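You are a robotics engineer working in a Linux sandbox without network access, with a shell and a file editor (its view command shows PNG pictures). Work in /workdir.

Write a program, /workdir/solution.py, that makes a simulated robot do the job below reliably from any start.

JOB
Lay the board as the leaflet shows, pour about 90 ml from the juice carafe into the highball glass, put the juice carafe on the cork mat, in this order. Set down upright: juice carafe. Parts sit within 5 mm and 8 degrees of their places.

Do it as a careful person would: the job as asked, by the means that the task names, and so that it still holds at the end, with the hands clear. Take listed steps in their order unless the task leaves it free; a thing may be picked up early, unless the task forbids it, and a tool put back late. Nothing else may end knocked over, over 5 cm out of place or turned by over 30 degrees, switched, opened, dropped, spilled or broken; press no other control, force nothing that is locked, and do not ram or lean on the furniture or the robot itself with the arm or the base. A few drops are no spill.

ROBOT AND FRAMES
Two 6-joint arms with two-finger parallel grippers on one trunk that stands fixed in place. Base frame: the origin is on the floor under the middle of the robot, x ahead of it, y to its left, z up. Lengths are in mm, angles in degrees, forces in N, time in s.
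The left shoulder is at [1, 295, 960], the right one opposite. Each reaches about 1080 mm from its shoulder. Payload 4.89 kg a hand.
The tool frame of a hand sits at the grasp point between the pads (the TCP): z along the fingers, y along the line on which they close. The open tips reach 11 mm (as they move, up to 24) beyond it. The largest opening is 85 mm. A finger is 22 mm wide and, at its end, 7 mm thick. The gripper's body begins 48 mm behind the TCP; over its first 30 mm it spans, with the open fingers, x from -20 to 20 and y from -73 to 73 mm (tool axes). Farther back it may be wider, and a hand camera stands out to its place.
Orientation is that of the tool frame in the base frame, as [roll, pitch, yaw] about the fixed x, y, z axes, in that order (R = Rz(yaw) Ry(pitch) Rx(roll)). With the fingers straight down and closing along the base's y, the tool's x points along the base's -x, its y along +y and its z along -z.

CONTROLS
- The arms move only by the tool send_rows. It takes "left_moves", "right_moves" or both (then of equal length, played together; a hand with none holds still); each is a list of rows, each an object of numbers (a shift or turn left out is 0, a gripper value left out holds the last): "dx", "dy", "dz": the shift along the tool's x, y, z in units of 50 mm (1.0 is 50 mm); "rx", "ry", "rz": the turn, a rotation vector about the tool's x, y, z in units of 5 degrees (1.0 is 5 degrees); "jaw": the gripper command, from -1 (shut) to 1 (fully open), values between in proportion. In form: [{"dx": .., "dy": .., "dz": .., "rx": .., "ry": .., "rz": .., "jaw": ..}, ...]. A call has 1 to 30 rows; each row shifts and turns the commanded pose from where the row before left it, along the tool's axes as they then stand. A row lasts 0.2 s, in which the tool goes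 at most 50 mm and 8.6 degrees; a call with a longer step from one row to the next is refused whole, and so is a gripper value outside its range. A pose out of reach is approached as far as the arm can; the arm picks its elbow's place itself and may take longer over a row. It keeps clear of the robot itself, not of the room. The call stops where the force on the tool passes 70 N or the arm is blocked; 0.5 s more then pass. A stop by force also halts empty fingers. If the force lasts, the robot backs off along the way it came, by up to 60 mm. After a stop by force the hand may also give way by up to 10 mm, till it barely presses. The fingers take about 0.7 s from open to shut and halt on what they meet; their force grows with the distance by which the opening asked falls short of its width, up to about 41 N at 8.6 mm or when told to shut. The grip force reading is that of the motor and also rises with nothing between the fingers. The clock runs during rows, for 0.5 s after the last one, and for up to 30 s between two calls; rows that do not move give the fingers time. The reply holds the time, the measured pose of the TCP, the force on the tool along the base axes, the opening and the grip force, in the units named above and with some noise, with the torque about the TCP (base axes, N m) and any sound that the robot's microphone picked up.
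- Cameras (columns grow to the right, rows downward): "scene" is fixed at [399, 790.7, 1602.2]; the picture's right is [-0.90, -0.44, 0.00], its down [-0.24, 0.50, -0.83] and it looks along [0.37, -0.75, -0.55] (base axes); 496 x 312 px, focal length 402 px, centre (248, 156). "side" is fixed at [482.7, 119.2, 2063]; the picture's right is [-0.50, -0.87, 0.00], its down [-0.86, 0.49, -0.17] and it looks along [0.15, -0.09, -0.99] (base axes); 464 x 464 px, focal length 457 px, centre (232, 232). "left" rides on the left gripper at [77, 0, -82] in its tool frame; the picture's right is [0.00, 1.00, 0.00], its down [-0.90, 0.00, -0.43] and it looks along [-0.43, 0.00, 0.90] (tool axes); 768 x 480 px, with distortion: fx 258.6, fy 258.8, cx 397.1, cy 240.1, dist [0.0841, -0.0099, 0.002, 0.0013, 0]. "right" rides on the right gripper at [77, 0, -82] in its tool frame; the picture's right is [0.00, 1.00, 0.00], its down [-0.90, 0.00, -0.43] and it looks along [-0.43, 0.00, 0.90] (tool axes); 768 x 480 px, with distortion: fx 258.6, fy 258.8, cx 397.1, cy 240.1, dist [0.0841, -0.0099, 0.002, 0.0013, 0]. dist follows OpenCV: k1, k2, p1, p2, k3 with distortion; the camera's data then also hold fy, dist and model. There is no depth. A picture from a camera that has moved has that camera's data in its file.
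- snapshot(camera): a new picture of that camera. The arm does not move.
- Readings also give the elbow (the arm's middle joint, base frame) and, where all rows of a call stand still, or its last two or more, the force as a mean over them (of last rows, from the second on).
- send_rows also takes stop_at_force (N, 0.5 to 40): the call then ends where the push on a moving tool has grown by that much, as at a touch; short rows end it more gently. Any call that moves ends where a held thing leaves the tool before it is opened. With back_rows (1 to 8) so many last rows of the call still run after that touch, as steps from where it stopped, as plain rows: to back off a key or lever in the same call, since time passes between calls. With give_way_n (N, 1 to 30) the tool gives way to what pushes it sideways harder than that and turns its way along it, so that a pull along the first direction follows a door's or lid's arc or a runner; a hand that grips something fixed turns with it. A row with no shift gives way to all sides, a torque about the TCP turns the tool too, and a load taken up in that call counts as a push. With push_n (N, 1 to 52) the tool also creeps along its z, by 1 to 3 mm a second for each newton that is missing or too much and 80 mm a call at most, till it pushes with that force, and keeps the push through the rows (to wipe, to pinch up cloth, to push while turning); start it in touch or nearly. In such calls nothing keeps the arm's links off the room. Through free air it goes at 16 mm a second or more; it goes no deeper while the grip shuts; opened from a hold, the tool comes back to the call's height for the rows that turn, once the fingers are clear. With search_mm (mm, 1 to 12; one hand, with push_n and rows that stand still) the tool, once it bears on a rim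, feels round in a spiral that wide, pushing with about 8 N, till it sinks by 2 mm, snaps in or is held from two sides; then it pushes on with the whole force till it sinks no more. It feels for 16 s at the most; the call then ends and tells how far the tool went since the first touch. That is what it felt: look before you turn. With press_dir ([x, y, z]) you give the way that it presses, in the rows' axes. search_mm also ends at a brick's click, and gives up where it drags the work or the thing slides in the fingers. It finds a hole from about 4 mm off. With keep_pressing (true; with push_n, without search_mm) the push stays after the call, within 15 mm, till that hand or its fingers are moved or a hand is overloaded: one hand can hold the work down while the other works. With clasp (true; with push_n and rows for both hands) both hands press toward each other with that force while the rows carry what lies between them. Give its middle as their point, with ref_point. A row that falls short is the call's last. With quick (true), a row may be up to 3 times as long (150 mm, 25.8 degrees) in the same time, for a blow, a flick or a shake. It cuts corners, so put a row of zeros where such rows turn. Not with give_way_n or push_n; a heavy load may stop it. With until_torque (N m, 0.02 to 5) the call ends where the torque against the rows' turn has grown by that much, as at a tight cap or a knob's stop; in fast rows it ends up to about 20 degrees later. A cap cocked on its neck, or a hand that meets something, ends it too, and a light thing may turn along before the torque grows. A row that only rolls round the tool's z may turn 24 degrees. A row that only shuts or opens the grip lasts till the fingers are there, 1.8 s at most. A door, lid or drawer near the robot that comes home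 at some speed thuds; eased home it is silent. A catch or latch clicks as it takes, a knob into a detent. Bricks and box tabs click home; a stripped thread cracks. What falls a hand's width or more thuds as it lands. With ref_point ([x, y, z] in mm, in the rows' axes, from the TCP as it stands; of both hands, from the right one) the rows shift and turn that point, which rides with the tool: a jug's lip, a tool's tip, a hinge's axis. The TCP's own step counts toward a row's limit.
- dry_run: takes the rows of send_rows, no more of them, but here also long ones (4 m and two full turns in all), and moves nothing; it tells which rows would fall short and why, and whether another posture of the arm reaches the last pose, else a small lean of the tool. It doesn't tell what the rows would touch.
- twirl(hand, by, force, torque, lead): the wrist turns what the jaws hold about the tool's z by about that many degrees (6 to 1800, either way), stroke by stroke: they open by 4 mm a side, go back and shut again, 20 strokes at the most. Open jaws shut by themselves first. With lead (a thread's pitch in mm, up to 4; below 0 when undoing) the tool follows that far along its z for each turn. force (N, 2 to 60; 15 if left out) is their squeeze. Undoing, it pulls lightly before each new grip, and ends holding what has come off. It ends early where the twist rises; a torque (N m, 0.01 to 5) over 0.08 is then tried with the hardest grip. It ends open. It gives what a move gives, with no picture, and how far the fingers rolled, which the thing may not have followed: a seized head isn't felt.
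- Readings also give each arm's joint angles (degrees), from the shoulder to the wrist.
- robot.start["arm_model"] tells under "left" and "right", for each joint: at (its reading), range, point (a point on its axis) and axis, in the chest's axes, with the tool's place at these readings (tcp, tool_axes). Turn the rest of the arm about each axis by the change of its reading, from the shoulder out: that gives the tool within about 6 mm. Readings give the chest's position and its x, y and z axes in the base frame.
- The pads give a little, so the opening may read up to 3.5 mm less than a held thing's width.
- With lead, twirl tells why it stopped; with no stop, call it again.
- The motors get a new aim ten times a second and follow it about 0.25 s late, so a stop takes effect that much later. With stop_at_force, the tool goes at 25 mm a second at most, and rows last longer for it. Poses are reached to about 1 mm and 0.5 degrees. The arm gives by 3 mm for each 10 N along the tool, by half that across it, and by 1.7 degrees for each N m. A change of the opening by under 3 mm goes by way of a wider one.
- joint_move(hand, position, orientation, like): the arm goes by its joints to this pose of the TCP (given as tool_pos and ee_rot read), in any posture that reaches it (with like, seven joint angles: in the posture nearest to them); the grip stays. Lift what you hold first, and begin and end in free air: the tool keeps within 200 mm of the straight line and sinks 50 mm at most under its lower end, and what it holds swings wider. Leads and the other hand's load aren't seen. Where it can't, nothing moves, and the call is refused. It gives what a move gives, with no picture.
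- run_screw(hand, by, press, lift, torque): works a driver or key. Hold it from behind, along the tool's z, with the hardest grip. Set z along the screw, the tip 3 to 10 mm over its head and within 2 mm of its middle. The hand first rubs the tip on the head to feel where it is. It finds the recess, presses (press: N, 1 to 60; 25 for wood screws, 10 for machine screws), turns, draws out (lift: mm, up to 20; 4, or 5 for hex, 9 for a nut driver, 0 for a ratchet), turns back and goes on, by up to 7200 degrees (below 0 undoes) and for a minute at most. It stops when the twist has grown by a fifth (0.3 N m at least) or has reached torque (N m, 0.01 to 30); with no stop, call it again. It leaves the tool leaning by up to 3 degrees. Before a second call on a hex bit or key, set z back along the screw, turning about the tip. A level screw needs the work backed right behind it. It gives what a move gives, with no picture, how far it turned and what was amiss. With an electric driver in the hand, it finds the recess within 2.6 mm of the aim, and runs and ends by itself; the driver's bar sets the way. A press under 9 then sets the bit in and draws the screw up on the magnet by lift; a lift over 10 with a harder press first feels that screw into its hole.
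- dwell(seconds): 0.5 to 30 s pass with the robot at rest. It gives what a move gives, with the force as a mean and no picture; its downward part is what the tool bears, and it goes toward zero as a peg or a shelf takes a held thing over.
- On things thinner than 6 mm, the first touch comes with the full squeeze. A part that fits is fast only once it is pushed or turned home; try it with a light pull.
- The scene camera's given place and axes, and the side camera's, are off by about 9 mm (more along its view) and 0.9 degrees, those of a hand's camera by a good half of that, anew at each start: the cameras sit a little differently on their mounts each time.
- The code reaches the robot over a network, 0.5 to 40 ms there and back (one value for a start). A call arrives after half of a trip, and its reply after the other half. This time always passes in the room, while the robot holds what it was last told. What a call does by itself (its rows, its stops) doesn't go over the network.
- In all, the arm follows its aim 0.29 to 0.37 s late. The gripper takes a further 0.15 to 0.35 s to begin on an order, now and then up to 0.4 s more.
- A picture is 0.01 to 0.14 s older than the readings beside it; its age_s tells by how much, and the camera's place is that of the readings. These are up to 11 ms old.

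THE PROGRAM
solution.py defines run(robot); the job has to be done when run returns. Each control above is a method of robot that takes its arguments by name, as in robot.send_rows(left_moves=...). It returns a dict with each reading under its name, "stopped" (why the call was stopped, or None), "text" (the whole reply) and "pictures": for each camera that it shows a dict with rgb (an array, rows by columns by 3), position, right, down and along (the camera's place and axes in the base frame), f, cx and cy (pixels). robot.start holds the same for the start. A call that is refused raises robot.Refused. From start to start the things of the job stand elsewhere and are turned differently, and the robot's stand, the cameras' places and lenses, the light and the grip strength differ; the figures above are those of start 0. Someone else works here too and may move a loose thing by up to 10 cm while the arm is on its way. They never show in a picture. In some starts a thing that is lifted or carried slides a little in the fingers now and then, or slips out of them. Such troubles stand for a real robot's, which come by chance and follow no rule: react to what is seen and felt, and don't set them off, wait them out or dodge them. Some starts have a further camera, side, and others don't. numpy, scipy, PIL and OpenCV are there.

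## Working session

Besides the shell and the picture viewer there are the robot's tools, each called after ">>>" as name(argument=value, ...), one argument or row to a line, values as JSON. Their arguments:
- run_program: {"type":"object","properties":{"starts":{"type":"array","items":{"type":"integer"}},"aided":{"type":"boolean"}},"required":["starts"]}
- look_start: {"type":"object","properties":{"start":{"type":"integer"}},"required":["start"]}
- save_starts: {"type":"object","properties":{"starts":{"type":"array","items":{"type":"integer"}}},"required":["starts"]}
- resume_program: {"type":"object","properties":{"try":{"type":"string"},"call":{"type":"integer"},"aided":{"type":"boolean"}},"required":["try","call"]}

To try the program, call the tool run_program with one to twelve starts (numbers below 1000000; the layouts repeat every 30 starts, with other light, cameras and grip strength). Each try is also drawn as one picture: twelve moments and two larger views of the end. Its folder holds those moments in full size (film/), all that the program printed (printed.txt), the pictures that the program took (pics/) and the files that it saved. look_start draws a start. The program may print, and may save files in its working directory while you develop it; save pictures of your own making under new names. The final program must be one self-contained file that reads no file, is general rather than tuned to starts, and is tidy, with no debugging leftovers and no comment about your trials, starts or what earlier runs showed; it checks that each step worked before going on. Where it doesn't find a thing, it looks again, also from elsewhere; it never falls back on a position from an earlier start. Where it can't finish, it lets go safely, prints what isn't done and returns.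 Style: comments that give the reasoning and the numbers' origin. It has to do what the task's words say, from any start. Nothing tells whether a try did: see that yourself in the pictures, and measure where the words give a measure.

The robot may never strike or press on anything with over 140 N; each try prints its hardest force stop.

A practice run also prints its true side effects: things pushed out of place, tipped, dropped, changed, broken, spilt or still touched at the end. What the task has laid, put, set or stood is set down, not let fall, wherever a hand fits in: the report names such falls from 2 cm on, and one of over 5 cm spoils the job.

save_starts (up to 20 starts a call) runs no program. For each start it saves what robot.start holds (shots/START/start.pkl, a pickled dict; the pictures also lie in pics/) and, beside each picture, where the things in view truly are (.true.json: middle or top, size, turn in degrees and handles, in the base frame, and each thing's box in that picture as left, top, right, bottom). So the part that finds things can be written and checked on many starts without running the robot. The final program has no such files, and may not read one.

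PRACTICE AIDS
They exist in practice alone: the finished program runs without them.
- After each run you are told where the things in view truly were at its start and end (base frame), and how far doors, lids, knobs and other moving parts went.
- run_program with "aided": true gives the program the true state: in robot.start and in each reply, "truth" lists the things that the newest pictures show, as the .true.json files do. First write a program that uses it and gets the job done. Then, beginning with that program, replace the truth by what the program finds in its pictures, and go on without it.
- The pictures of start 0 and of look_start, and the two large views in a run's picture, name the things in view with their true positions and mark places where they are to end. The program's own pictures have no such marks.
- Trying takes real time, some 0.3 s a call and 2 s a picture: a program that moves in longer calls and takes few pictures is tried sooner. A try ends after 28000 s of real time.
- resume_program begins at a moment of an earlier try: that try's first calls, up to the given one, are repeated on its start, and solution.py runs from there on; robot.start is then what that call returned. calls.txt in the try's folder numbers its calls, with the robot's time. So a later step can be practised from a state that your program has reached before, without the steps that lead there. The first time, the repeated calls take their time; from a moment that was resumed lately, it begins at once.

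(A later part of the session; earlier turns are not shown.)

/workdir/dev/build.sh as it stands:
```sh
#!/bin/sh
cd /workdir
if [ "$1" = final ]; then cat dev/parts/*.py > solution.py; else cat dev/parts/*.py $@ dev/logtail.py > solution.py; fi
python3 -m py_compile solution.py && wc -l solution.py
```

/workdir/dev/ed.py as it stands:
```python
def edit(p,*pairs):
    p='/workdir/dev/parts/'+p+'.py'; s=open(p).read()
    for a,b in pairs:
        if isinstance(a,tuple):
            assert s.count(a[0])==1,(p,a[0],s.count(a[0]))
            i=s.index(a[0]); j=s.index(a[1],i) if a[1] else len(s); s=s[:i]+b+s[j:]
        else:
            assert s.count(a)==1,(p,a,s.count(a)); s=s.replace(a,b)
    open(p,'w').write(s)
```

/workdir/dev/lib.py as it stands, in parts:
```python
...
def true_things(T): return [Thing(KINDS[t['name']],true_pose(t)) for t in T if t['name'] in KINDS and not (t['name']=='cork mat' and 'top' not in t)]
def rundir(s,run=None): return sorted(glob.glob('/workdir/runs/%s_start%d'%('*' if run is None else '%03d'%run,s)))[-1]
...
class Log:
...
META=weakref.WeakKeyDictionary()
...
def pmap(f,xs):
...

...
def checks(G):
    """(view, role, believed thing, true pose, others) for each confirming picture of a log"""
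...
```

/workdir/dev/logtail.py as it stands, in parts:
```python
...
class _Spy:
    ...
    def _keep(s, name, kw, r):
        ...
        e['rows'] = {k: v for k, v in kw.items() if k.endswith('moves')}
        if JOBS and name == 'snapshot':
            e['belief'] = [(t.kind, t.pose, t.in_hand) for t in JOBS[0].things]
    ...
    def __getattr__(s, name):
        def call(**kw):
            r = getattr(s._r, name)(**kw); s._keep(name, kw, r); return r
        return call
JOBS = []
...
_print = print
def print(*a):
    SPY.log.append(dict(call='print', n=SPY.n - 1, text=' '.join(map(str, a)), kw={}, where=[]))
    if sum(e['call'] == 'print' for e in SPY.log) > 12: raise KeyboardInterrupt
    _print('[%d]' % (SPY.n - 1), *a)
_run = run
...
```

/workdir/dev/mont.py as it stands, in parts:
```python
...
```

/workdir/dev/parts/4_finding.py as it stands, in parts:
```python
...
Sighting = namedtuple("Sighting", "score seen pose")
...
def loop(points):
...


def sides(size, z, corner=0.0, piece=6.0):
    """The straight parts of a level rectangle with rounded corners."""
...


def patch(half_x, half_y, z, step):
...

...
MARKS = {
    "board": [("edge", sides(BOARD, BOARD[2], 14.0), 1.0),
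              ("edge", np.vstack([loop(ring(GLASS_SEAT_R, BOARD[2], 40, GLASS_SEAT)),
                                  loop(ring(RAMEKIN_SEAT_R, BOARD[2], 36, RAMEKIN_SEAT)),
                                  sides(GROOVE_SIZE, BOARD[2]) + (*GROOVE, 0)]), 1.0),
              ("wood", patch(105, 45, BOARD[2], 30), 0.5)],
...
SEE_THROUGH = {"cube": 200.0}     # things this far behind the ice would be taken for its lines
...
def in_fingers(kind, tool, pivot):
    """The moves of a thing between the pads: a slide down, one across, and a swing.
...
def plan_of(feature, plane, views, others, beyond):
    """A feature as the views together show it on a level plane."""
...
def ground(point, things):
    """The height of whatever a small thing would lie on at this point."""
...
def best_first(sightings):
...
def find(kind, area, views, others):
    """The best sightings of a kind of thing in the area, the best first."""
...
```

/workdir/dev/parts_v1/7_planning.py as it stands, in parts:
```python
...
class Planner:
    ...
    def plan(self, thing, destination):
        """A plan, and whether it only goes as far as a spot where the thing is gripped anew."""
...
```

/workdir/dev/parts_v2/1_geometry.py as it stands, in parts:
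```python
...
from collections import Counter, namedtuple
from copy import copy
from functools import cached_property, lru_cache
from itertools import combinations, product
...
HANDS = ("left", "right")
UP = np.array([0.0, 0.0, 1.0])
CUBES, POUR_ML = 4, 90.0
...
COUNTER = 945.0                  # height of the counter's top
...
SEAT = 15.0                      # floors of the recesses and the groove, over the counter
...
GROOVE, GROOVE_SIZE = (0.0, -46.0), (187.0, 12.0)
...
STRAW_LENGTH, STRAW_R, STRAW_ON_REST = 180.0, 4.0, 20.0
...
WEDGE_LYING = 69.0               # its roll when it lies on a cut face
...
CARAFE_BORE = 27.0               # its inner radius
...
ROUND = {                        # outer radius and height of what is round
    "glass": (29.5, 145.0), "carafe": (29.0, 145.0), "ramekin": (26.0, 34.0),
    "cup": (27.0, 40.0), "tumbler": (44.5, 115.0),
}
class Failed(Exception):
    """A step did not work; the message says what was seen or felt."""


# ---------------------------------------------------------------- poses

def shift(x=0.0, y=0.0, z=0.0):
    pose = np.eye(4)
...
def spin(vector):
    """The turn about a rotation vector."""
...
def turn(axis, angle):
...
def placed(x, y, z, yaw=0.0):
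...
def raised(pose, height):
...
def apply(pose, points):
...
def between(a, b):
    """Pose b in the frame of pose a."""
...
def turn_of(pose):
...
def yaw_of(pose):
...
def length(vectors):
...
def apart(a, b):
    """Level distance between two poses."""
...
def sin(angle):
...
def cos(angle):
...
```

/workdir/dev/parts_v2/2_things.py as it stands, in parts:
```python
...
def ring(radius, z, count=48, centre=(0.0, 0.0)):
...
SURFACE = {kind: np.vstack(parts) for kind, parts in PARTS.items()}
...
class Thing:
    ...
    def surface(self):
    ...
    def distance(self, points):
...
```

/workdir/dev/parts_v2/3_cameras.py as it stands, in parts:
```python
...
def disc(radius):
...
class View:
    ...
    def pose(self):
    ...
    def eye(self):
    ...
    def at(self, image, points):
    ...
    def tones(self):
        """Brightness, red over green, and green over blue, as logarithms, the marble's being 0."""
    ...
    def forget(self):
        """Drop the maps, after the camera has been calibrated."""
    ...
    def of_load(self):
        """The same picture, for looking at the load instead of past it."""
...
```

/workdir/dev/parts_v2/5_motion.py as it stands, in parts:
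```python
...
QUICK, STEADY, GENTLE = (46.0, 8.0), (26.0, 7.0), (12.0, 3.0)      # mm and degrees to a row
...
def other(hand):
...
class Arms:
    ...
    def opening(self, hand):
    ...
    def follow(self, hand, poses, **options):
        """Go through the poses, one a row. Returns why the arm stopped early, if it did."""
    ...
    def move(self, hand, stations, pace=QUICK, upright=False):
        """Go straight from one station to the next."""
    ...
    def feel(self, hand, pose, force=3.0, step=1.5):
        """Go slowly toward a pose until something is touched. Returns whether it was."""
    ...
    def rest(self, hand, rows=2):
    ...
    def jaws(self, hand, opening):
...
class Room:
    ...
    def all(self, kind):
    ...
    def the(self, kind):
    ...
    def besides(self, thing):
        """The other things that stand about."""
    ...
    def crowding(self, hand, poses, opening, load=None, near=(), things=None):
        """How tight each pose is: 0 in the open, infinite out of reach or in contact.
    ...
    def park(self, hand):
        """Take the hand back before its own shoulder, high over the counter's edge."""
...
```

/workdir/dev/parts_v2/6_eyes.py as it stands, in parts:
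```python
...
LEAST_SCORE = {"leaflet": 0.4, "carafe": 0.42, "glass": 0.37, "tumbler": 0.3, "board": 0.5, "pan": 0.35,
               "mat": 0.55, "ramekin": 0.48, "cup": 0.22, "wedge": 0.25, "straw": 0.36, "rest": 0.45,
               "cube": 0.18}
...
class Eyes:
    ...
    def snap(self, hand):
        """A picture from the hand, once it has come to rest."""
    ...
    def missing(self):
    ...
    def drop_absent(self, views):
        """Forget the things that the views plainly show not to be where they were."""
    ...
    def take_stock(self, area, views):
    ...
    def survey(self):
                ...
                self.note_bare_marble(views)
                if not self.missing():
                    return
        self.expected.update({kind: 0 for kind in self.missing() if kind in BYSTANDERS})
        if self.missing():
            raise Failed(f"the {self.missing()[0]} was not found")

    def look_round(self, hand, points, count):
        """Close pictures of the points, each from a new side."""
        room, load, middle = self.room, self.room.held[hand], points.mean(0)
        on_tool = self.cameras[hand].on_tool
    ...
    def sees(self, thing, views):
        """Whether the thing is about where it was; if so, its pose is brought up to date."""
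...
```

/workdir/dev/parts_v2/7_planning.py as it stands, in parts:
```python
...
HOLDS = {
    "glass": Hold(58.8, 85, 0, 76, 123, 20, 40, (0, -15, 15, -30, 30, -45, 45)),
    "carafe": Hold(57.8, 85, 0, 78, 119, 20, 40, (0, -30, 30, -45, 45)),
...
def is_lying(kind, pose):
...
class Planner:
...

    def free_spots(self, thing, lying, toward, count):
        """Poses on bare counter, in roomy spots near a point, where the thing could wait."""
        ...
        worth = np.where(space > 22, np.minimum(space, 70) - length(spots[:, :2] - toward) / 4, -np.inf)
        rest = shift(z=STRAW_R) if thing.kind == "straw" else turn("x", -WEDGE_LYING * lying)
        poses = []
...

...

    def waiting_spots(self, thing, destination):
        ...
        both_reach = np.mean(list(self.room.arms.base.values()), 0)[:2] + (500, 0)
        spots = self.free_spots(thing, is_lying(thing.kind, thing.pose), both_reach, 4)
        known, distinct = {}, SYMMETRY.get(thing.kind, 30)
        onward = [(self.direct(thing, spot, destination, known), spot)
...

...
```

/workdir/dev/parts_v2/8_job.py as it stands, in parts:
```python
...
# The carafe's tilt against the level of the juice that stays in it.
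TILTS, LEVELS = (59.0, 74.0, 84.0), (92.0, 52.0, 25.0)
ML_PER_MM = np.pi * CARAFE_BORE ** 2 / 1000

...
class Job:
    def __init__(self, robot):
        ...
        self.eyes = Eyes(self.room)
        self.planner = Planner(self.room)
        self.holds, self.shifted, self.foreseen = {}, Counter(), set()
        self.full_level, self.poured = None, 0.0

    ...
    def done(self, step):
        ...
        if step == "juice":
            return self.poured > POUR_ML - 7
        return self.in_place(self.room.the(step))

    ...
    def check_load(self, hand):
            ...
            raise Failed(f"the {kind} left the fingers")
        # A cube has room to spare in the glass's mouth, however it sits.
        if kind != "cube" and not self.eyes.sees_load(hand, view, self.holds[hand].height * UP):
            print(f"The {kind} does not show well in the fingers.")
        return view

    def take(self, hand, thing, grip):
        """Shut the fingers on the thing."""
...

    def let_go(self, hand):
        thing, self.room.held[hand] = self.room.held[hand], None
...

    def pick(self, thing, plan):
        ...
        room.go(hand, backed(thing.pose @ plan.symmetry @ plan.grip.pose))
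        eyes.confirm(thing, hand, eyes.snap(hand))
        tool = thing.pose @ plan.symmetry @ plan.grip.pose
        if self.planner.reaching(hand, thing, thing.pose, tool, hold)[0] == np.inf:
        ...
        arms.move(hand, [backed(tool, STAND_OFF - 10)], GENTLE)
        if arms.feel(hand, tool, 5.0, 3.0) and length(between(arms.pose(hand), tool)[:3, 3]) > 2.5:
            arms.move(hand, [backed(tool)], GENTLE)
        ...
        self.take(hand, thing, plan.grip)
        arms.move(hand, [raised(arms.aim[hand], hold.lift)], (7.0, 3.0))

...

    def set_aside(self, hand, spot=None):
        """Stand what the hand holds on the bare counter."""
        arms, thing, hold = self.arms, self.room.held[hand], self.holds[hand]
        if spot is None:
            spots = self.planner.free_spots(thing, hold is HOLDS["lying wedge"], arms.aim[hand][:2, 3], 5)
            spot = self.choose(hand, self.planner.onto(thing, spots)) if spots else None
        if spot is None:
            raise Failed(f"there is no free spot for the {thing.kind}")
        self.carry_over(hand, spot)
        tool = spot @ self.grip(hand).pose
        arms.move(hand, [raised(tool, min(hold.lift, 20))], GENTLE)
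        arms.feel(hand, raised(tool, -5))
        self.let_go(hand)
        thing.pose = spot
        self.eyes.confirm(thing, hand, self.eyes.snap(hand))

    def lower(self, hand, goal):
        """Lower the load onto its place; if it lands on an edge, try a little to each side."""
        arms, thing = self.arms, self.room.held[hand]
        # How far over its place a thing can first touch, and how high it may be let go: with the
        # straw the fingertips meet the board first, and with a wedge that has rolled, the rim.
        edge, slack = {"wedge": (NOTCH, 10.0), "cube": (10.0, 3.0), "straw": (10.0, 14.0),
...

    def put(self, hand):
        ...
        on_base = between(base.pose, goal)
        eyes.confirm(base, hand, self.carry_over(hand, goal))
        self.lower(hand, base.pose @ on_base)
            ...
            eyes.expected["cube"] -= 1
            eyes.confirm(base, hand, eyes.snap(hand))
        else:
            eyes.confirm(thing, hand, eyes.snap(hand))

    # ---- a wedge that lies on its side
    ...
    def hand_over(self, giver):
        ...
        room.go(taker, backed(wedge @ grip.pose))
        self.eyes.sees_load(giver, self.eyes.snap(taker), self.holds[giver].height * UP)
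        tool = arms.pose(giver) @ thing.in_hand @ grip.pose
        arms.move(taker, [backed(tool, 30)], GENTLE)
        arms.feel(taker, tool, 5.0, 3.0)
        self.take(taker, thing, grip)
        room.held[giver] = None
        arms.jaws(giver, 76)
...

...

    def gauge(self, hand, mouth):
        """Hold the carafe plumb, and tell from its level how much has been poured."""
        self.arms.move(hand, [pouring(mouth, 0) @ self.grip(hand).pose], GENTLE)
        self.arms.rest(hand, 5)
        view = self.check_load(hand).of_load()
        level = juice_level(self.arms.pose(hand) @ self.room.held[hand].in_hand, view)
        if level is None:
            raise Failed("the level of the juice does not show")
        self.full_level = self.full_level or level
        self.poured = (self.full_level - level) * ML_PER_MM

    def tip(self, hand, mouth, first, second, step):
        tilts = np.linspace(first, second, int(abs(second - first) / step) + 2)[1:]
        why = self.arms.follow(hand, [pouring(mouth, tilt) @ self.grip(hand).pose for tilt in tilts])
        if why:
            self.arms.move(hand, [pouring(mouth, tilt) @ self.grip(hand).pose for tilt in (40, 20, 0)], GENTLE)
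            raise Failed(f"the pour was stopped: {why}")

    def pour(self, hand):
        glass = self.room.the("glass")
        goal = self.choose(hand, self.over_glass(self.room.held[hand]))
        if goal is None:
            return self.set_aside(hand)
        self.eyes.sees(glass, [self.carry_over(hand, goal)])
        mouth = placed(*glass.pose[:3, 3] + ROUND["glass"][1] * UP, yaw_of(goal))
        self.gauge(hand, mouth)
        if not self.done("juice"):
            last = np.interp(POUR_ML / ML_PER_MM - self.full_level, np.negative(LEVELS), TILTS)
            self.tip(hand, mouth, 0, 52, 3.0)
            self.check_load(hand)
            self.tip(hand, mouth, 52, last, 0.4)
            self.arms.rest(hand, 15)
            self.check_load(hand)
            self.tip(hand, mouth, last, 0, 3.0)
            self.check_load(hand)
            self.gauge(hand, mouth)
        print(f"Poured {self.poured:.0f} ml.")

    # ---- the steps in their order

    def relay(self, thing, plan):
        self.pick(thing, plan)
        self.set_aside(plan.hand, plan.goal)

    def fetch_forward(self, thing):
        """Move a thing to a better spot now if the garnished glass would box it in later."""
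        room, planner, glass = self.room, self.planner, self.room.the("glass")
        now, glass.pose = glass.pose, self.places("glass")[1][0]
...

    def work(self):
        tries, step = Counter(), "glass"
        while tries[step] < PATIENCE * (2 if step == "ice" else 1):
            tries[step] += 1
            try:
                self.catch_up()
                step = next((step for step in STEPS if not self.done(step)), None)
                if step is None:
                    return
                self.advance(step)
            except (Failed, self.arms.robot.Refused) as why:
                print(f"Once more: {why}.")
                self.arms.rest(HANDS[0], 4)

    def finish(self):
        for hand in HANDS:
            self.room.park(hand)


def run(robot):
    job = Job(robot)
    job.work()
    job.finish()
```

View /workdir/v/a.png

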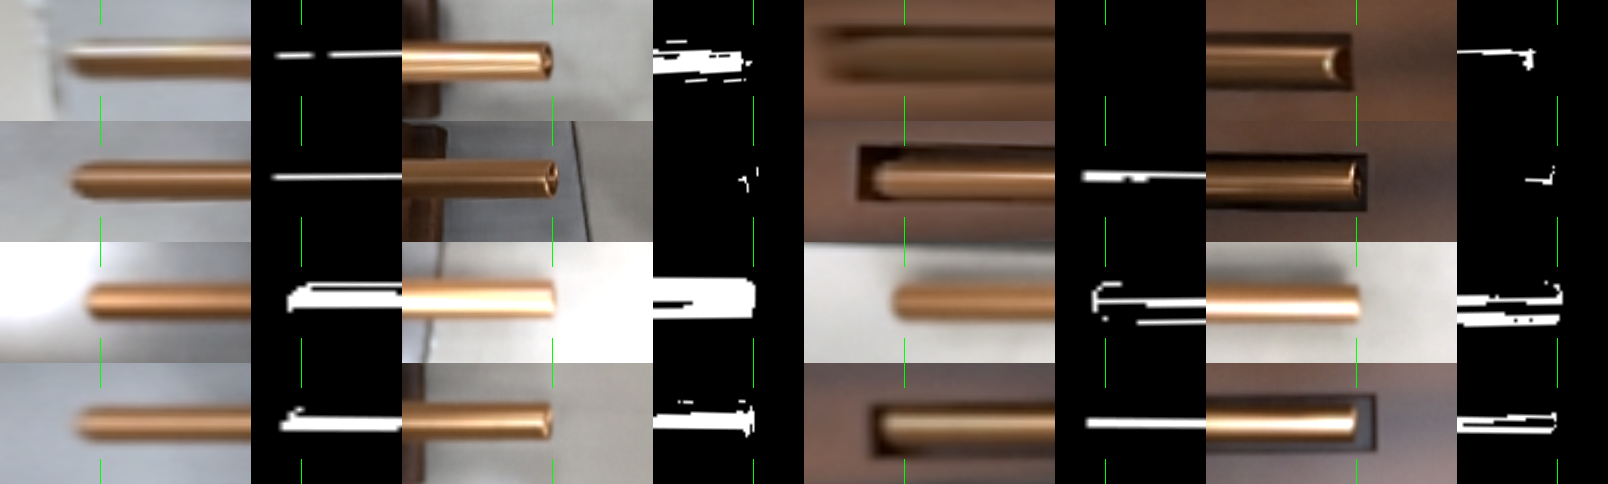

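```bash
cd /workdir && python3 - <<'E'
import sys; sys.path.insert(0,'dev')
from ed import edit
edit('3_cameras',
('''        maps["streaks"] = np.uint8(np.clip((ground - bright - 0.035) / 0.12, 0, 1) * (ground > -0.9) * 255)
''','''        darker = np.clip((ground - bright - 0.035) / 0.12, 0, 1)
        maps["streaks"] = np.uint8(255 * darker * (ground > -0.9))
        # In dim light the copper is as dark as wood, but for a bright line along it.
        shine = bright - cv2.morphologyEx(bright, cv2.MORPH_OPEN, disc(6))
        maps["copper"][(shine > 0.3) & (tones[..., 1] > 0.12) & (tones[..., 2] > 0.14)] = 255
'''))
edit('4_finding',
(('    "straw": [("edge", sides((STRAW_LENGTH','    "rest": ['),'''    "straw": [("edge", sides((STRAW_LENGTH, 2 * STRAW_R), 0.0)[:-2], 1.0),
              ("copper", patch(88, 0, 0.0, 4), 0.6)],
'''),
(('def marks_of(kind, eye):','def marks_in_hand'),'''def straw_marks(eye):
    """The straw's outline faces the eye; seen aslant, its round ends reach beyond its axis."""
    arc, ends = np.linspace(-36, 36, 5), []
    for x in (-STRAW_LENGTH / 2, STRAW_LENGTH / 2):
        across = STRAW_R * np.c_[sin(arc), cos(arc) * np.sign(1 - eye[0] / x)]
        ends.append(loop(np.c_[x + 0 * arc, across])[:-1])
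    facing = turn("x", np.degrees(np.arctan2(-eye[1], eye[2])))
    return [(feature, apply(facing, points), weight)
            for feature, points, weight in (*MARKS["straw"], ("edge", np.vstack(ends), 0.4))]


def marks_of(kind, eye):
    """The marks as they show from an eye, which is given in the thing's frame."""
    by_side = {"cube": cube_marks, "wedge": wedge_marks, "straw": straw_marks}
    return by_side[kind](eye) if kind in by_side else MARKS[kind]


'''),
('''    if kind == "straw":         # it shows in the groove, though that is inside the board's outline
        others = [thing for thing in others if thing.kind != "board"]
    grid''','''    others = in_the_way(kind, others)
    grid'''),
('def fit(kind, pose,','''def in_the_way(kind, things):
    """What may hide a thing. The straw shows in the groove, though that is inside the board."""
    return [thing for thing in things if (kind, thing.kind) != ("straw", "board")]


def fit(kind, pose,'''),
('plan_of(key[0], plane + key[1] * UP, views, others, SEE_THROUGH.get(kind, 0.0))','plan_of(key[0], plane + key[1] * UP, views, in_the_way(kind, others),\n                          SEE_THROUGH.get(kind, 0.0))'),
(('    if kind in ("cup", "rest"):     # the ramekin','def juice_level'),'''    if kind in ("cup", "rest"):     # the board's recesses and edges look much like these
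        sightings = [s for s in sightings if ground(s.pose[:3, 3], others) == COUNTER]
    for thing in others if kind != "wedge" else ():     # nothing stands inside a vessel
        if thing.kind in ROUND and (kind, thing.kind) not in CARRIES:
            sightings = [s for s in sightings if apart(s.pose, thing.pose) > ROUND[thing.kind][0] + 3]
    # A few marks agree by chance more easily than all of them.
    return best_first(s._replace(score=s.score * min(s.seen + 0.4, 1.0)) for s in sightings)


'''),
('''    for thing in others if kind != "wedge" else ():     # nothing stands inside a vessel
        if thing.kind in ROUND and (kind, thing.kind) not in CARRIES:
            sightings = [s for s in sightings if apart(s.pose, thing.pose) > ROUND[thing.kind][0] + 3]
''','''    if kind in ("cube", *ROUND):    # neither stands inside a vessel
        sightings = [s for s in sightings if all(apart(s.pose, thing.pose) > ROUND[thing.kind][0] + 10
                                                 for thing in others if thing.kind in ROUND)]
'''))
E
cat > /tmp/a.py <<'E'
exec(open('/workdir/dev/lib.py').read())
def one(s):
    G=Log(rundir(s)); o=[]
    for v,role,t,tp,others in checks(G):
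        if t.kind=='straw':
            A=fit('straw',t.pose,[v],others,(.4,)); B=fit('straw',t.pose,[v],others); o.append('%d %s A%.2f B%.2f %s %s'%(s,role,A.score,B.score,between(tp,t.pose)[:2,3],between(tp,B.pose)[:2,3]))
        elif role=='after' and t.kind in('ramekin','glass'):
            b=[q for q in others if q.kind=='board'][0]; A=fit('straw',b.pose@shift(*GROOVE,SEAT+4),[v],others+[t]); o.append('e%.2f/%.1f'%A[:2])
        v.forget()
    return o
for o in pmap(one,(61,63,67,73)): print(' | '.join(o))
E
python3 /tmp/a.py; cat dev/t_find.py
```

```text
e0.31/0.9 | e0.20/0.4 | e0.27/1.0 | e0.23/0.6 | e0.26/1.0 | e0.35/0.8 | 61 pick A0.54 B0.53 [ 0.11 -0.48] [-3.33 -0.18] | 61 after A0.55 B0.63 [-1.98 -0.35] [-5.38 -2.4 ]
e0.37/0.7 | e0.30/0.8 | e0.25/1.0 | e0.25/1.0 | e0.36/0.7 | e0.39/0.8 | 63 pick A0.56 B0.56 [0.89 1.34] [-0.07  0.43] | 63 after A0.64 B0.67 [0.95 0.62] [-1.2  -1.48]
67 pick A0.60 B0.60 [-0.6059373   0.95832956] [-0.06128987  1.03487476] | 67 after A0.61 B0.63 [-3. -1.] [-0.5   0.45] | e0.29/1.0 | e0.22/0.7 | e0.32/1.0 | e0.29/1.0
e0.30/0.7 | e0.30/1.0 | e0.20/0.2 | e0.23/0.4 | e0.37/0.3 | e0.30/1.0 | 73 pick A0.62 B0.63 [-0.28432244  1.68934395] [0.30609102 0.14211677] | 73 after A0.65 B0.69 [-0.16192675 -0.5768268 ] [0.49834383 0.98090962] | 73 pick A0.62 B0.67 [-4.06149954  0.99903236] [0.18512332 0.80232375]
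import os; os.environ['OPENBLAS_NUM_THREADS']='1'
exec(open('/workdir/dev/lib.py').read())
ORDER=['leaflet','carafe','glass','tumbler','board','pan','mat','ramekin','cup','wedge','straw','rest','cube']
K=sys.argv[1].split(','); SS=eval(sys.argv[2]) if len(sys.argv)>2 else SURV
def one(s):
    g=Log(rundir(s)); R={'ims':[]}
    for k in K:
        t0=time.time(); others=[t for t in g.things if ORDER.index(t.kind)<ORDER.index(k)]; T=[t for t in g.things if t.kind==k]
        S=find(k,g.area,g.survey,others,16 if k=='cube' else 2 if k=='wedge' else 6); r=[]
        for t in T:
            m=[x for x in S if apart(x.pose,t.pose)<20]
            r.append((m[0].score,*err(k,m[0].pose,t.pose)) if m else (0,0,0,0,0))
            if not m or length(r[-1][1:3])>2.5 or abs(r[-1][4])>8 or (k=='wedge' and r[-1][0]<.5): R['ims']+=[(overlay(v,k,[t.pose]+[x.pose for x in m[:1]],mm=3*length(SURFACE[k]).max()),f'{s} {k} miss') for v in nearest(g.survey,k,t.pose)]
        F=[x for x in S if all(apart(x.pose,t.pose)>=20 for t in T)]
        if F and F[0].score>.8*min([x[0] for x in r if x[0]],default=0): R['ims']+=[(overlay(v,k,[F[0].pose],mm=3*length(SURFACE[k]).max()),f'{s} {k} false') for v in nearest(g.survey,k,F[0].pose,1)]
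        R[k]=(r,max([x.score for x in S if all(apart(x.pose,t.pose)>=20 for t in T)],default=0),time.time()-t0)
    return R
RR=pmap(one,SS)
for k in K:
    r=np.array([x for R in RR for x in R[k][0]]); print(k,'t%.1f'%np.mean([R[k][2] for R in RR]),'true',(100*r[:,0]).astype(int),'false',np.array([100*R[k][1] for R in RR]).astype(int),'rms',np.sqrt((r[:,1:]**2).mean(0)).round(1),'max',np.abs(r[:,1:]).max(0).round(1))
I=[x for R in RR for x in R['ims']][:24]
if I: mont([a for a,_ in I],'/workdir/v/a.png',6,1,[a for _,a in I])
```

```bash
cd /workdir && sed -i "s/S=find(k,g.area,g.survey,others,16 if k=='cube' else 2 if k=='wedge' else 6)/S=find(k,g.area,g.survey,others)/" dev/t_find.py && time python3 dev/t_find.py leaflet,carafe,glass,tumbler,board,pan,mat,ramekin,cup,wedge,straw,rest,cube
```

```text
multiprocessing.pool.RemoteTraceback: 
"""
Traceback (most recent call last):
  File "/workdir/dev/t_find.py", line 6, in one
    g=Log(rundir(s)); R={'ims':[]}
  File "<string>", line 46, in __init__
  File "/workdir/dev/parts/3_cameras.py", line 71, in balance
    logs = np.log(np.concatenate([rgb[::4, ::4].reshape(-1, 3) for rgb in pictures]) + 8.0)
                  ~~~~~~~~~~~~~~^^^^^^^^^^^^^^^^^^^^^^^^^^^^^^^^^^^^^^^^^^^^^^^^^^^^
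ValueError: need at least one array to concatenate
"""

The above exception was the direct cause of the following exception:

Traceback (most recent call last):
  File "/workdir/dev/t_find.py", line 18, in <module>
    RR=pmap(one,SS)
  File "<string>", line 68, in pmap
ValueError: need at least one array to concatenate

real	5m10.001s
user	9m39.880s
sys	0m4.789s
```

```bash
cd /workdir && sed -i "s/g=Log(rundir(s)); R=/g=Log(rundir(s,int(os.environ.get('RUN',12)))); R=/" dev/t_find.py && (python3 dev/t_find.py leaflet,carafe,glass,tumbler,board,pan,mat,ramekin,cup,wedge,straw,rest,cube > /tmp/find.txt 2>&1 &) ; sleep 5
```

```text
(no output)
```

```bash
cd /workdir && python3 dev/trace.py 63 167 175 wedge,glass | grep -v "snap/rest" | cut -c1-130;  python3 dev/trace.py 73 212 225 wedge,glass | grep -v "snap/rest" | cut -c1-130; python3 dev/trace.py 61 226 234 wedge,glass | grep -v "snap/rest" | cut -c1-130
```

```text
167 nce/put/carry_over/check_load/snap SNAP glass[764. -11. 960.] y33 wedge[ 792. -11. 1131.5] y-179
168 advance/put/lower/move L3 t324 [ 791.3 -8.6 1165.3] l16 y-179 w21.6 g18 F[ 0.3 -0.4 0.1]
169 advance/put/lower/feel L24 t330 [ 789.9 -9.2 1132.5] l15 y-179 w21.6 g17 F[-0.9 0.2 0.4] STOP stopped in row 24 (left hand): t
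171 advance/put/lower/check_load/snap SNAP glass[764. -10. 960.] y33 wedge[ 793. -10. 1088.5] y-179
172 advance/put/let_go/jaws L1 t332 [ 790.6 -8.6 1132.4] l15 y-179 w31.5 g0 F[-0.6 -0.1 0.1]
173 advance/put/let_go/move L8 t334 [ 771.4 -4.2 1199.9] l16 y-179 w31.5 g0 F[-1.1 0.2 0.3]
175 advance/put/snap SNAP glass[764. -11. 960.] y33 wedge[ 791. -10. 1087.5] y-178
212 nce/put/carry_over/check_load/snap SNAP glass[773. 93. 960.] y-97 wedge[ 803. 94. 1127.5] y-176
213 advance/put/lower/move L2 t406 [ 795.3 93.7 1166.2] l15 y4 w22.0 g14 F[-0.8 -0.4 0.4]
214 advance/put/lower/feel L24 t409 [ 793.3 94.6 1150.1] l15 y4 w22.0 g14 F[ 0.6 -0.1 1.6] STOP stopped in row 14 (left hand): the
216 advance/put/lower/check_load/snap SNAP glass[773. 93. 960.] y-97 wedge[ 797. 94. 1104.5] y-176
217 advance/put/lower/move L3 t412 [ 794.3 93.3 1166. ] l15 y3 w22.0 g14 F[ 0.3 -0.2 0.1]
218 advance/put/lower/move L1 t412 [ 797.5 93.9 1166.2] l15 y3 w22.0 g14 F[ 0.3 0.6 -0.8]
219 advance/put/lower/feel L24 t418 [ 796.2 94.9 1133.1] l15 y4 w22.0 g14 F[ 0.2 0.3 -0.1] STOP stopped in row 24 (left hand): the
221 advance/put/lower/check_load/snap SNAP glass[773. 92. 960.] y-97 wedge[ 799. 94. 1088.5] y-176
222 advance/put/let_go/jaws L1 t420 [ 795.6 94.5 1133.4] l15 y4 w32.0 g0 F[ 0.5 -0.5 0. ]
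223 advance/put/let_go/move L8 t423 [ 777.6 96.4 1200.9] l15 y4 w32.0 g0 F[-0.4 -0.2 -0.1]
225 advance/put/snap SNAP glass[773. 92. 960.] y-97 wedge[ 800. 94. 1087.5] y-177
226 nce/put/carry_over/check_load/snap SNAP glass[738. 138. 960.] y138 wedge[ 744. 164. 1132.5] y80
227 advance/put/lower/move L2 t445 [ 743.7 164.4 1166.2] l15 y79 w21.5 g22 F[-0.1 1.1 -1. ]
228 advance/put/lower/feel L24 t450 [ 743.7 166.2 1133. ] l15 y79 w21.5 g22 F[ 0.2 -1.1 1.1] STOP stopped in row 24 (left hand): t
230 advance/put/lower/check_load/snap SNAP glass[738. 138. 960.] y138 wedge[ 743. 165. 1088.5] y80
231 advance/put/let_go/jaws L1 t453 [ 743.6 166.2 1133. ] l15 y79 w31.4 g0 F[0.1 0.3 0.7]
232 advance/put/let_go/move L8 t456 [ 748.3 183.9 1200.3] l15 y79 w31.4 g0 F[0. 0.4 0.1]
234 advance/put/snap SNAP glass[738. 138. 960.] y138 wedge[ 743. 165. 1087.5] y80
```

```bash
cd /workdir && python3 - <<'E'
import sys; sys.path.insert(0,'dev')
from ed import edit
edit('6_eyes',
('BYSTANDERS = (','''# The same for one close picture of a thing at the place where it should be.
CLOSE_SCORE = {"carafe": 0.3, "glass": 0.25, "board": 0.42, "mat": 0.5, "ramekin": 0.5, "cup": 0.35,
               "wedge": 0.5, "straw": 0.46, "cube": 0.16}
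BYSTANDERS = ('''),
('class Eyes:','''def surroundings(thing):
    """Points of the counter around a thing, out to beyond the 100 mm that it may be moved."""
    return np.vstack([ring(radius, COUNTER, 12, thing.pose[:2, 3]) for radius in (50, 130)])


class Eyes:'''),
(('    def drop_absent(self, views):','        for kind in self.missing():'),'''    def take_stock(self, area, views):
        """Forget what the views plainly show to be gone from the area, and find what is missing."""
        for thing in self.room.besides(None):
            if thing.distance(area).min() < 50:
                close = [view for view in views if length(view.eye() - thing.pose[:3, 3]) < 400]
                sighting = fit(thing.kind, thing.pose, close, self.room.besides(thing), (0.8,))
                if sighting.seen > 0.8 and sighting.score < 0.6 * LEAST_SCORE[thing.kind]:
                    self.room.things.remove(thing)
'''),
(('    def sees(self, thing, views):',None),'''    def sees(self, thing, views):
        """Whether the thing shows where it should be, and nowhere near there clearly better."""
        kind, others = thing.kind, self.room.besides(thing)
        score = fit(kind, thing.pose, views, others, (0.4,)).score
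        rivals = [fit(kind, thing.pose, views, others), *find(kind, surroundings(thing), views, others)]
        if score < max(CLOSE_SCORE[kind], best_first(rivals)[0].score - 0.07):
            return False
        # One picture is no better than the many before it, so it corrects the pose only a little.
        thing.pose = fit(kind, thing.pose, views, others, (0.2,)).pose
        return True

    def nearest_hand(self, thing):
        hand = min(HANDS, key=lambda hand: length(self.arms.base[hand] - thing.pose[:3, 3]))
        self.room.park(other(hand))
        return hand

    def search(self, thing, hand):
        """Find a thing anew, looking from several sides around where it was."""
        views = self.look_round(hand, surroundings(thing) + (thing.surface()[:, 2].max() - COUNTER) * UP, 3)
        self.room.things.remove(thing)
        self.take_stock(surroundings(thing), views)

    def confirm(self, thing, hand, views):
        """Make sure of a thing in the views. A search that has just found it counts for more."""
        trusted, thing.just_found = thing.just_found, False
        if not (self.sees(thing, views) or trusted):
            self.search(thing, hand)
            for found in self.room.all(thing.kind):
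                found.just_found = apart(found.pose, thing.pose) < 3
            raise Failed(f"the {thing.kind} did not show where it had been")

    def sees_load(self, hand, views, pivot):
        """Whether the load shows in the fingers; if so, its pose there is brought up to date."""
        thing, tool = self.room.held[hand], self.arms.pose(hand)
        views, moved = [view.of_load() for view in views], in_fingers(thing.kind, tool, pivot)

        def fitted(pose, *steps):
            return fit(thing.kind, pose, views, (), steps, moved, marks_in_hand)

        before = tool @ thing.in_hand
        slips = ([(0, 0, roll) for roll in (-6, 0, 6)] if thing.kind == "wedge" else
                 product(range(0, -30, -5), (-4, 4), (-12, -6, 0, 6, 12) if thing.kind == "carafe" else (0,)))
        rough = best_first(fitted(moved(before, slip), 1.2) for slip in slips)
        best = best_first(fitted(s.pose, 0.6, 0.25) for s in [Sighting(0, 0, before), *rough[:4]])[0]
        if best.score > max(CLOSE_SCORE[thing.kind], fitted(before, 0.05).score + 0.03):
            thing.in_hand = between(tool, best.pose)
        return best.score > CLOSE_SCORE[thing.kind]
'''))
edit('4_finding',
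(('def juice_level(carafe, view):',None),'''def juice_level(carafe, view):
    """Height of the juice in the upright carafe: where its far wall stops being red all across.

    The glass may show red through the wall above that, but it is too far off to fill its width."""
    heights = np.arange(15.0, 125.0, 0.25)
    away = np.angle((carafe[:3, 3] - view.eye()) @ (1, 1j, 0), True)
    wall = apply(placed(*carafe[:3, 3], away - 60), ring(CARAFE_BORE, 0.0, 120)[:41])
    red = np.percentile(view.at(view.tones[1], wall + heights[:, None, None] * UP), 20, axis=1)
    drop = np.minimum(red[:-10], 1.0) - np.minimum(red[10:], 1.0)       # over 2.5 mm
    return heights[drop.argmax() + 5] if drop.max() > 0.15 else None
'''))
edit('1_geometry',('CARAFE_BORE = 27.0 ','CARAFE_BORE = 25.8 '))
E
cat /tmp/find.txt; cat > /tmp/a.py <<'E'
exec(open('/workdir/dev/lib.py').read())
for s,ns in((61,(349,357,361,373)),(63,(235,243,350,353,372,375,394,397,403,408,416))):
    G=Log(rundir(s))
    for n in ns:
        v=G.by[n]; P=[t for t in true_things(META[v]['truth']) if t.kind=='carafe'][0].pose; l=juice_level(P,v)
        away = np.angle((P[:3, 3] - v.eye()) @ (1, 1j, 0), True); wall = apply(placed(*P[:3, 3], away - 60), ring(CARAFE_BORE, 0.0, 120)[:41])
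        print(s,n,l,l and np.percentile(v.at(v.tones[1], wall + (l+np.arange(-5,6))[:, None, None] * UP), 20, axis=1))
E
python3 /tmp/a.py
```

```text
61 349 91.25 [ 0.85  0.85  0.85  0.77  0.65  0.46  0.24  0.1   0.03  0.   -0.  ]
61 357 92.0 [ 1.13  1.13  1.09  1.03  0.87  0.5   0.13  0.01 -0.   -0.   -0.  ]
61 361 92.0 [ 1.12  1.1   1.09  1.02  0.89  0.46  0.13  0.01 -0.   -0.   -0.  ]
61 373 28.25 [0.76 0.73 0.7  0.63 0.5  0.27 0.09 0.02 0.01 0.01 0.01]
63 235 91.25 [0.64 0.7  0.74 0.71 0.59 0.29 0.11 0.03 0.01 0.   0.  ]
63 243 92.25 [1.   1.01 1.   0.9  0.83 0.53 0.15 0.04 0.04 0.04 0.04]
63 350 61.0 [0.4  0.5  0.6  0.63 0.61 0.41 0.31 0.25 0.2  0.19 0.19]
63 353 61.0 [0.43 0.53 0.61 0.63 0.61 0.46 0.3  0.23 0.19 0.18 0.15]
63 372 45.0 [ 0.52  0.59  0.62  0.59  0.54  0.33  0.2   0.07  0.01 -0.01 -0.01]
63 375 44.75 [ 0.59  0.61  0.61  0.58  0.44  0.24  0.11  0.02 -0.   -0.01 -0.01]
63 394 43.0 [0.59 0.55 0.5  0.48 0.46 0.44 0.27 0.25 0.21 0.17 0.15]
63 397 44.25 [0.7  0.69 0.66 0.65 0.55 0.32 0.13 0.04 0.01 0.   0.  ]
63 403 41.5 [0.7  0.65 0.55 0.48 0.4  0.29 0.19 0.14 0.07 0.04 0.02]
63 408 None None
63 416 41.75 [ 0.38  0.35  0.31  0.27  0.21  0.14  0.07  0.03  0.   -0.01 -0.01]
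```

```bash
cd /workdir && python3 - <<'E'
import sys; sys.path.insert(0,'dev')
from ed import edit
edit('1_geometry',('''    """A step did not work; the message says what was seen or felt."""
''','''    """A step did not work; the message says what was seen or felt."""


class Lost(Exception):
    """Something is not to be found on the counter, from any side."""
'''))
edit('4_finding',
('''where its far wall stops being red all across.

    The glass may show red through the wall above that, but it is too far off to fill its width."""''',
'''where its far wall stops being red all across.

    Returns how sharply it does so, and the height."""'''),
('    return heights[drop.argmax() + 5] if drop.max() > 0.15 else None','    return drop.max(), heights[drop.argmax() + 5]'))
edit('6_eyes',
('if thing.distance(area).min() < 50:','if length(area[:, :2] - thing.pose[:2, 3]).min() < 50:'),
(('                if not self.missing():\n                    return','    def look_round'),'''                if not self.missing():
                    break
        self.expected.update({kind: 0 for kind in self.missing() if kind in BYSTANDERS})
        if self.missing():
            raise Lost(f"the {self.missing()[0]} was not found")
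        # From afar and from one side, a lying wedge has the outline of a standing one.
        self.search(self.room.the("wedge"))

'''),
(('    def nearest_hand(self, thing):','    def confirm('),'''    def review(self, thing, hand=None):
        """Take stock around a thing from three sides, with the nearer hand if none is named."""
        if hand is None:
            hand = min(HANDS, key=lambda hand: length(self.arms.base[hand] - thing.pose[:3, 3]))
            self.room.park(other(hand))
        area, top = surroundings(thing), thing.surface()[:, 2].max()
        self.take_stock(area, self.look_round(hand, area + (top - COUNTER) * UP, 3))

    def search(self, thing, hand=None):
        """Find a thing anew around where it was."""
        self.room.things.remove(thing)
        self.review(thing, hand)

'''))
edit('8_job',
('TILTS, LEVELS = (59.0, 74.0, 84.0), (92.0, 52.0, 25.0)','TILTS, LEVELS = (59.0, 70.0, 75.0, 80.0), (92.0, 61.0, 45.0, 28.0)'),
('return self.poured > POUR_ML - 7\n        return self.in_place(self.room.the(step))','''return self.poured > POUR_ML - 6
        try:
            return self.in_place(self.room.the(step))
        except Failed:
            return False'''),
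('self.full_level, self.poured = None, 0.0','self.full_level, self.poured, self.pours = None, 0.0, 0'),
('''        # A cube has room to spare in the glass's mouth, however it sits.
        if kind != "cube" and not self.eyes.sees_load(hand, view, self.holds[hand].height * UP):
''','''        # A cube has room to spare in the glass's mouth; the straw cannot slide and still be held.
        pivot = self.holds[hand].height * UP
        if kind not in ("cube", "straw") and not self.eyes.sees_load(hand, [view], pivot):
'''),
('''        eyes.confirm(thing, hand, eyes.snap(hand))
        tool =''','''        eyes.confirm(thing, hand, [eyes.snap(hand)])
        tool ='''),
(('        if arms.feel(hand, tool, 5.0, 3.0) and length(','        arms.move(hand, [raised(arms.aim[hand], hold.lift)]'),'''        try:
            self.take(hand, thing, plan.grip, tool)
        except Failed:
            eyes.search(thing, hand)
            raise
'''),
(('    def take(self, hand, thing, grip):','    def let_go'),'''    def take(self, hand, thing, grip, tool):
        """Feel the way in to the tool's pose and shut the fingers; back out if either fails."""
        arms = self.arms
        if arms.feel(hand, tool, 5.0, 3.0) and length(between(arms.pose(hand), tool)[:3, 3]) > 2.5:
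            why = f"the fingers met something on their way round the {thing.kind}"
        else:
            arms.jaws(hand, grip.hold.squeeze)
            arms.rest(hand, 1)
            if self.holding(hand, grip.hold):
                self.room.held[hand], self.holds[hand] = thing, grip.hold
                thing.in_hand = np.linalg.inv(grip.pose)
                return
            why = f"the fingers shut to {arms.opening(hand):.0f} mm, which is not the {thing.kind}"
            arms.jaws(hand, grip.hold.before)
        arms.move(hand, [backed(tool)], GENTLE)
        raise Failed(why)

'''),
(('    def set_aside(self, hand, spot=None):','    def lower('),'''    def set_aside(self, hand, spot=None):
        """Stand what the hand holds on the bare counter; failing that, lay it there as it hangs."""
        arms, thing, hold = self.arms, self.room.held[hand], self.holds[hand]
        if spot is None:
            hanging = spin(turn_of(arms.aim[hand] @ thing.in_hand))
            proper = turn("x", -WEDGE_LYING * (hold is HOLDS["lying wedge"]))
            for attitude in (proper, hanging):
                spots = self.planner.free_spots(thing, attitude, arms.aim[hand][:2, 3], 5)
                if spot is None and spots:
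                    spot = self.choose(hand, self.planner.onto(thing, spots))
        if spot is None:
            raise Failed(f"there is no free spot for the {thing.kind}")
        self.carry_over(hand, spot)
        tool = spot @ self.grip(hand).pose
        arms.move(hand, [raised(tool, min(hold.lift, 20))], GENTLE)
        arms.feel(hand, raised(tool, -8))
        self.let_go(hand)
        thing.pose = spot
        self.eyes.confirm(thing, hand, [self.eyes.snap(hand)])

'''),
('eyes.confirm(base, hand, self.carry_over(hand, goal))','eyes.confirm(base, hand, [self.carry_over(hand, goal)])'),
('''            eyes.confirm(base, hand, eyes.snap(hand))
        else:
            eyes.confirm(thing, hand, eyes.snap(hand))
''','''        eyes.confirm(base if thing.kind == "cube" else thing, hand, [eyes.snap(hand)])
'''),
('self.eyes.sees_load(giver, self.eyes.snap(taker), self','self.eyes.sees_load(giver, [own_view, self.eyes.snap(taker)], self'),
('''        arms.feel(taker, tool, 5.0, 3.0)
        self.take(taker, thing, grip)
''','''        self.take(taker, thing, grip, tool)
'''),
(('    def gauge(self, hand, mouth):','    def tip('),'''    def gauge(self, hand, mouth):
        """Hold the carafe plumb, and tell from its level how much has been poured.

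        If the red glass behind it blurs the level, the hand turns to see it from another side."""
        arms, carafe, readings = self.arms, self.room.held[hand], [(0.0, 0.0)]
        for yaw in (0, 35, -35):
            tool = pouring(mouth, 0) @ turn("z", yaw) @ self.grip(hand).pose
            free = yaw == 0 or self.room.crowding(hand, tool, arms.opening(hand), carafe)[0] < TIGHT
            if free and max(readings)[0] < 0.3:
                arms.move(hand, [tool], GENTLE, upright=True)
                arms.rest(hand, 5)
                view = self.check_load(hand).of_load()
                readings.append(juice_level(arms.pose(hand) @ carafe.in_hand, view))
        sharpness, level = max(readings)
        if sharpness < 0.12:
            raise Failed("the level of the juice does not show")
        self.full_level = self.full_level or level
        self.poured = (self.full_level - level) * ML_PER_MM

'''),
(('    def tip(self, hand','    # ---- the steps in their order'),'''    def tip(self, hand, mouth, first, second, step):
        """Tip the carafe about its lip from one tilt to another, by so many degrees a row."""
        def tools(tilts):
            return [pouring(mouth, tilt) @ self.grip(hand).pose for tilt in tilts]

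        self.arms.move(hand, tools([first]), GENTLE, upright=first == 0)
        tilts = np.linspace(first, second, int(abs(second - first) / step) + 2)[1:]
        why = self.arms.follow(hand, tools(tilts))
        if why:
            self.arms.move(hand, tools((40, 20, 0)), GENTLE)
            raise Failed(f"the pour was stopped: {why}")

    def pour(self, hand):
        """Tip the carafe until no more than the juice that is to stay can stay in it."""
        glass = self.room.the("glass")
        goal = self.choose(hand, self.over_glass(self.room.held[hand]))
        if goal is not None:
            self.carry_over(hand, goal)
        # A carafe that has slid till it hangs by its rim is set down and taken afresh.
        if goal is None or self.grip(hand).pose[2, 3] > ROUND["carafe"][1] - 14:
            return self.set_aside(hand)
        mouth = placed(*glass.pose[:3, 3] + ROUND["glass"][1] * UP, yaw_of(goal))
        self.gauge(hand, mouth)
        if not self.done("juice"):
            last = np.interp(POUR_ML / ML_PER_MM - self.full_level, np.negative(LEVELS), TILTS)
            last += 0.6 * min(self.pours, 3)        # a pour that fell short is topped up, by 4 ml each time
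            self.pours += 1
            self.tip(hand, mouth, 0, DRY_TILT, 3.0)
            self.check_load(hand)
            self.tip(hand, mouth, DRY_TILT, last, 0.45)
            self.arms.rest(hand, 15)
            self.tip(hand, mouth, last, 0, 3.0)
            self.gauge(hand, mouth)
        print(f"Poured {self.poured:.0f} ml.")

'''),
('ML_PER_MM = np','DRY_TILT = 52.0                  # none runs out yet\nML_PER_MM = np'),
(('    def work(self):',None),'''    def work(self):
        """Go on with the first step that is not done, until all are or one has taken too long."""
        tries, step, reviewed = Counter(), "glass", set()
        while tries[step] < PATIENCE * (2 if step == "ice" else 1):
            tries[step] += 1
            try:
                self.catch_up()
                step = next((step for step in STEPS if not self.done(step)), None)
                # The laid board is looked over once before the pour and once at the end.
                if step in ("juice", None) and step not in reviewed:
                    reviewed.add(step)
                    self.eyes.review(self.room.the("glass"))
                elif step:
                    self.advance(step)
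                else:
                    return
            except self.setbacks as why:
                print(f"Once more: {why}.")
                self.arms.rest(HANDS[0], 4)
            except Lost as why:
                print(f"Giving up: {why}.")
                return

    def finish(self):
        """Set down what is still held, clear the hands away, and say what is left undone."""
        for hand in sorted(HANDS, key=lambda hand: not self.room.held[hand]):
            with suppress(*self.setbacks):
                if self.room.held[hand]:
                    self.set_aside(hand)
            with suppress(*self.setbacks):
                if self.room.held[hand]:        # no way to a free spot: onto what is under it
                    self.arms.feel(hand, raised(self.arms.aim[hand], -250), step=4.0)
                    self.let_go(hand)
                self.room.park(hand)
        undone = [text for step, (_, text) in STEPS.items() if not self.done(step)]
        print("Not done: " + "; ".join(undone) + "." if undone else "All steps are done.")


def run(robot):
    job = Job(robot)
    try:
        job.work()
    finally:
        job.finish()
'''),
('        self.planner = Planner(self.room)\n','        self.planner = Planner(self.room)\n        self.setbacks = (Failed, robot.Refused)\n'))
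edit('1_geometry',('from copy import copy\n','from contextlib import suppress\nfrom copy import copy\n'))
edit('7_planning',
('def free_spots(self, thing, lying, toward, count):','def free_spots(self, thing, attitude, toward, count):'),
('''rest = shift(z=STRAW_R) if thing.kind == "straw" else turn("x", -WEDGE_LYING * lying)''','''rest = raised(attitude, -apply(attitude, SURFACE[thing.kind])[:, 2].min())'''),
('''        spots = self.free_spots(thing, is_lying(thing.kind, thing.pose), both_reach, 4)
''','''        attitude = turn("z", -yaw_of(thing.pose)) @ spin(turn_of(thing.pose))
        spots = self.free_spots(thing, attitude, both_reach, 4)
'''))
p='dev/logtail.py'; s=open(p).read()
s=s.replace("        if JOBS and name == 'snapshot':","        if JOBS: e['aim'] = dict(JOBS[0].arms.aim)\n        if JOBS and name == 'snapshot':")
s=s.replace("            r = getattr(s._r, name)(**kw); s._keep(name, kw, r); return r","            if s.over: raise KeyboardInterrupt\n            r = getattr(s._r, name)(**kw); s._keep(name, kw, r); s.over |= r.get('time', 0) > 1400; return r")
s=s.replace("s.n = 0\n","s.n = 0; s.over = False\n")
s=s.replace("    if sum(e['call'] == 'print' for e in SPY.log) > 12: raise KeyboardInterrupt\n    _print('[%d]' % (SPY.n - 1), *a)","    SPY.over |= sum(e['call'] == 'print' for e in SPY.log) > 10\n    _print('[%d]' % (SPY.n - 1), SPY.log[-1]['text'][:110])")
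open(p,'w').write(s)
E
dev/build.sh; cat /tmp/find.txt; cat dev/fake.py | head -30
```

```text
2058 solution.py
# kinematic stand-in for dry testing of the planner
class FakeRobot:
    class Refused(Exception): pass
    def __init__(s,n):
        s.start=start(n); s.r={k:v for k,v in s.start.items()}; s.P={}; s.rows=0; s.calls=0
        for h in HANDS:
            T=shift(*s.r[h+'_tool_pos']); T[:3,:3]=Rotation.from_euler('xyz',s.r[h+'_ee_rot'],degrees=True).as_matrix(); s.P[h]=T
    def send_rows(s,**kw):
        s.calls+=1
        for h in HANDS:
            rows=kw.get(h+'_moves',[]); assert len(rows)<=30
            for r in rows:
                d=50*np.array([r.get(k,0) for k in('dx','dy','dz')]); w=5*np.array([r.get(k,0) for k in('rx','ry','rz')])
                assert length(d)<=50 and length(w)<=8.6,(d,w)
                s.P[h]=s.P[h]@shift(*d)@spin(w); s.rows+=1
                if 'jaw' in r: s.r[h+'_width']=(r['jaw']+1)*42.5
            s.r[h+'_tool_pos']=s.P[h][:3,3]; s.r[h+'_ee_rot']=Rotation.from_matrix(s.P[h][:3,:3]).as_euler('xyz',True)
        s.r['time']=s.rows*.2+s.calls*.5
        return dict(s.r)
    def snapshot(s,camera):
        s.seen=getattr(s,'seen',[])+[(camera,s.P[camera])]; return {'pictures':s.start['pictures']}
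```

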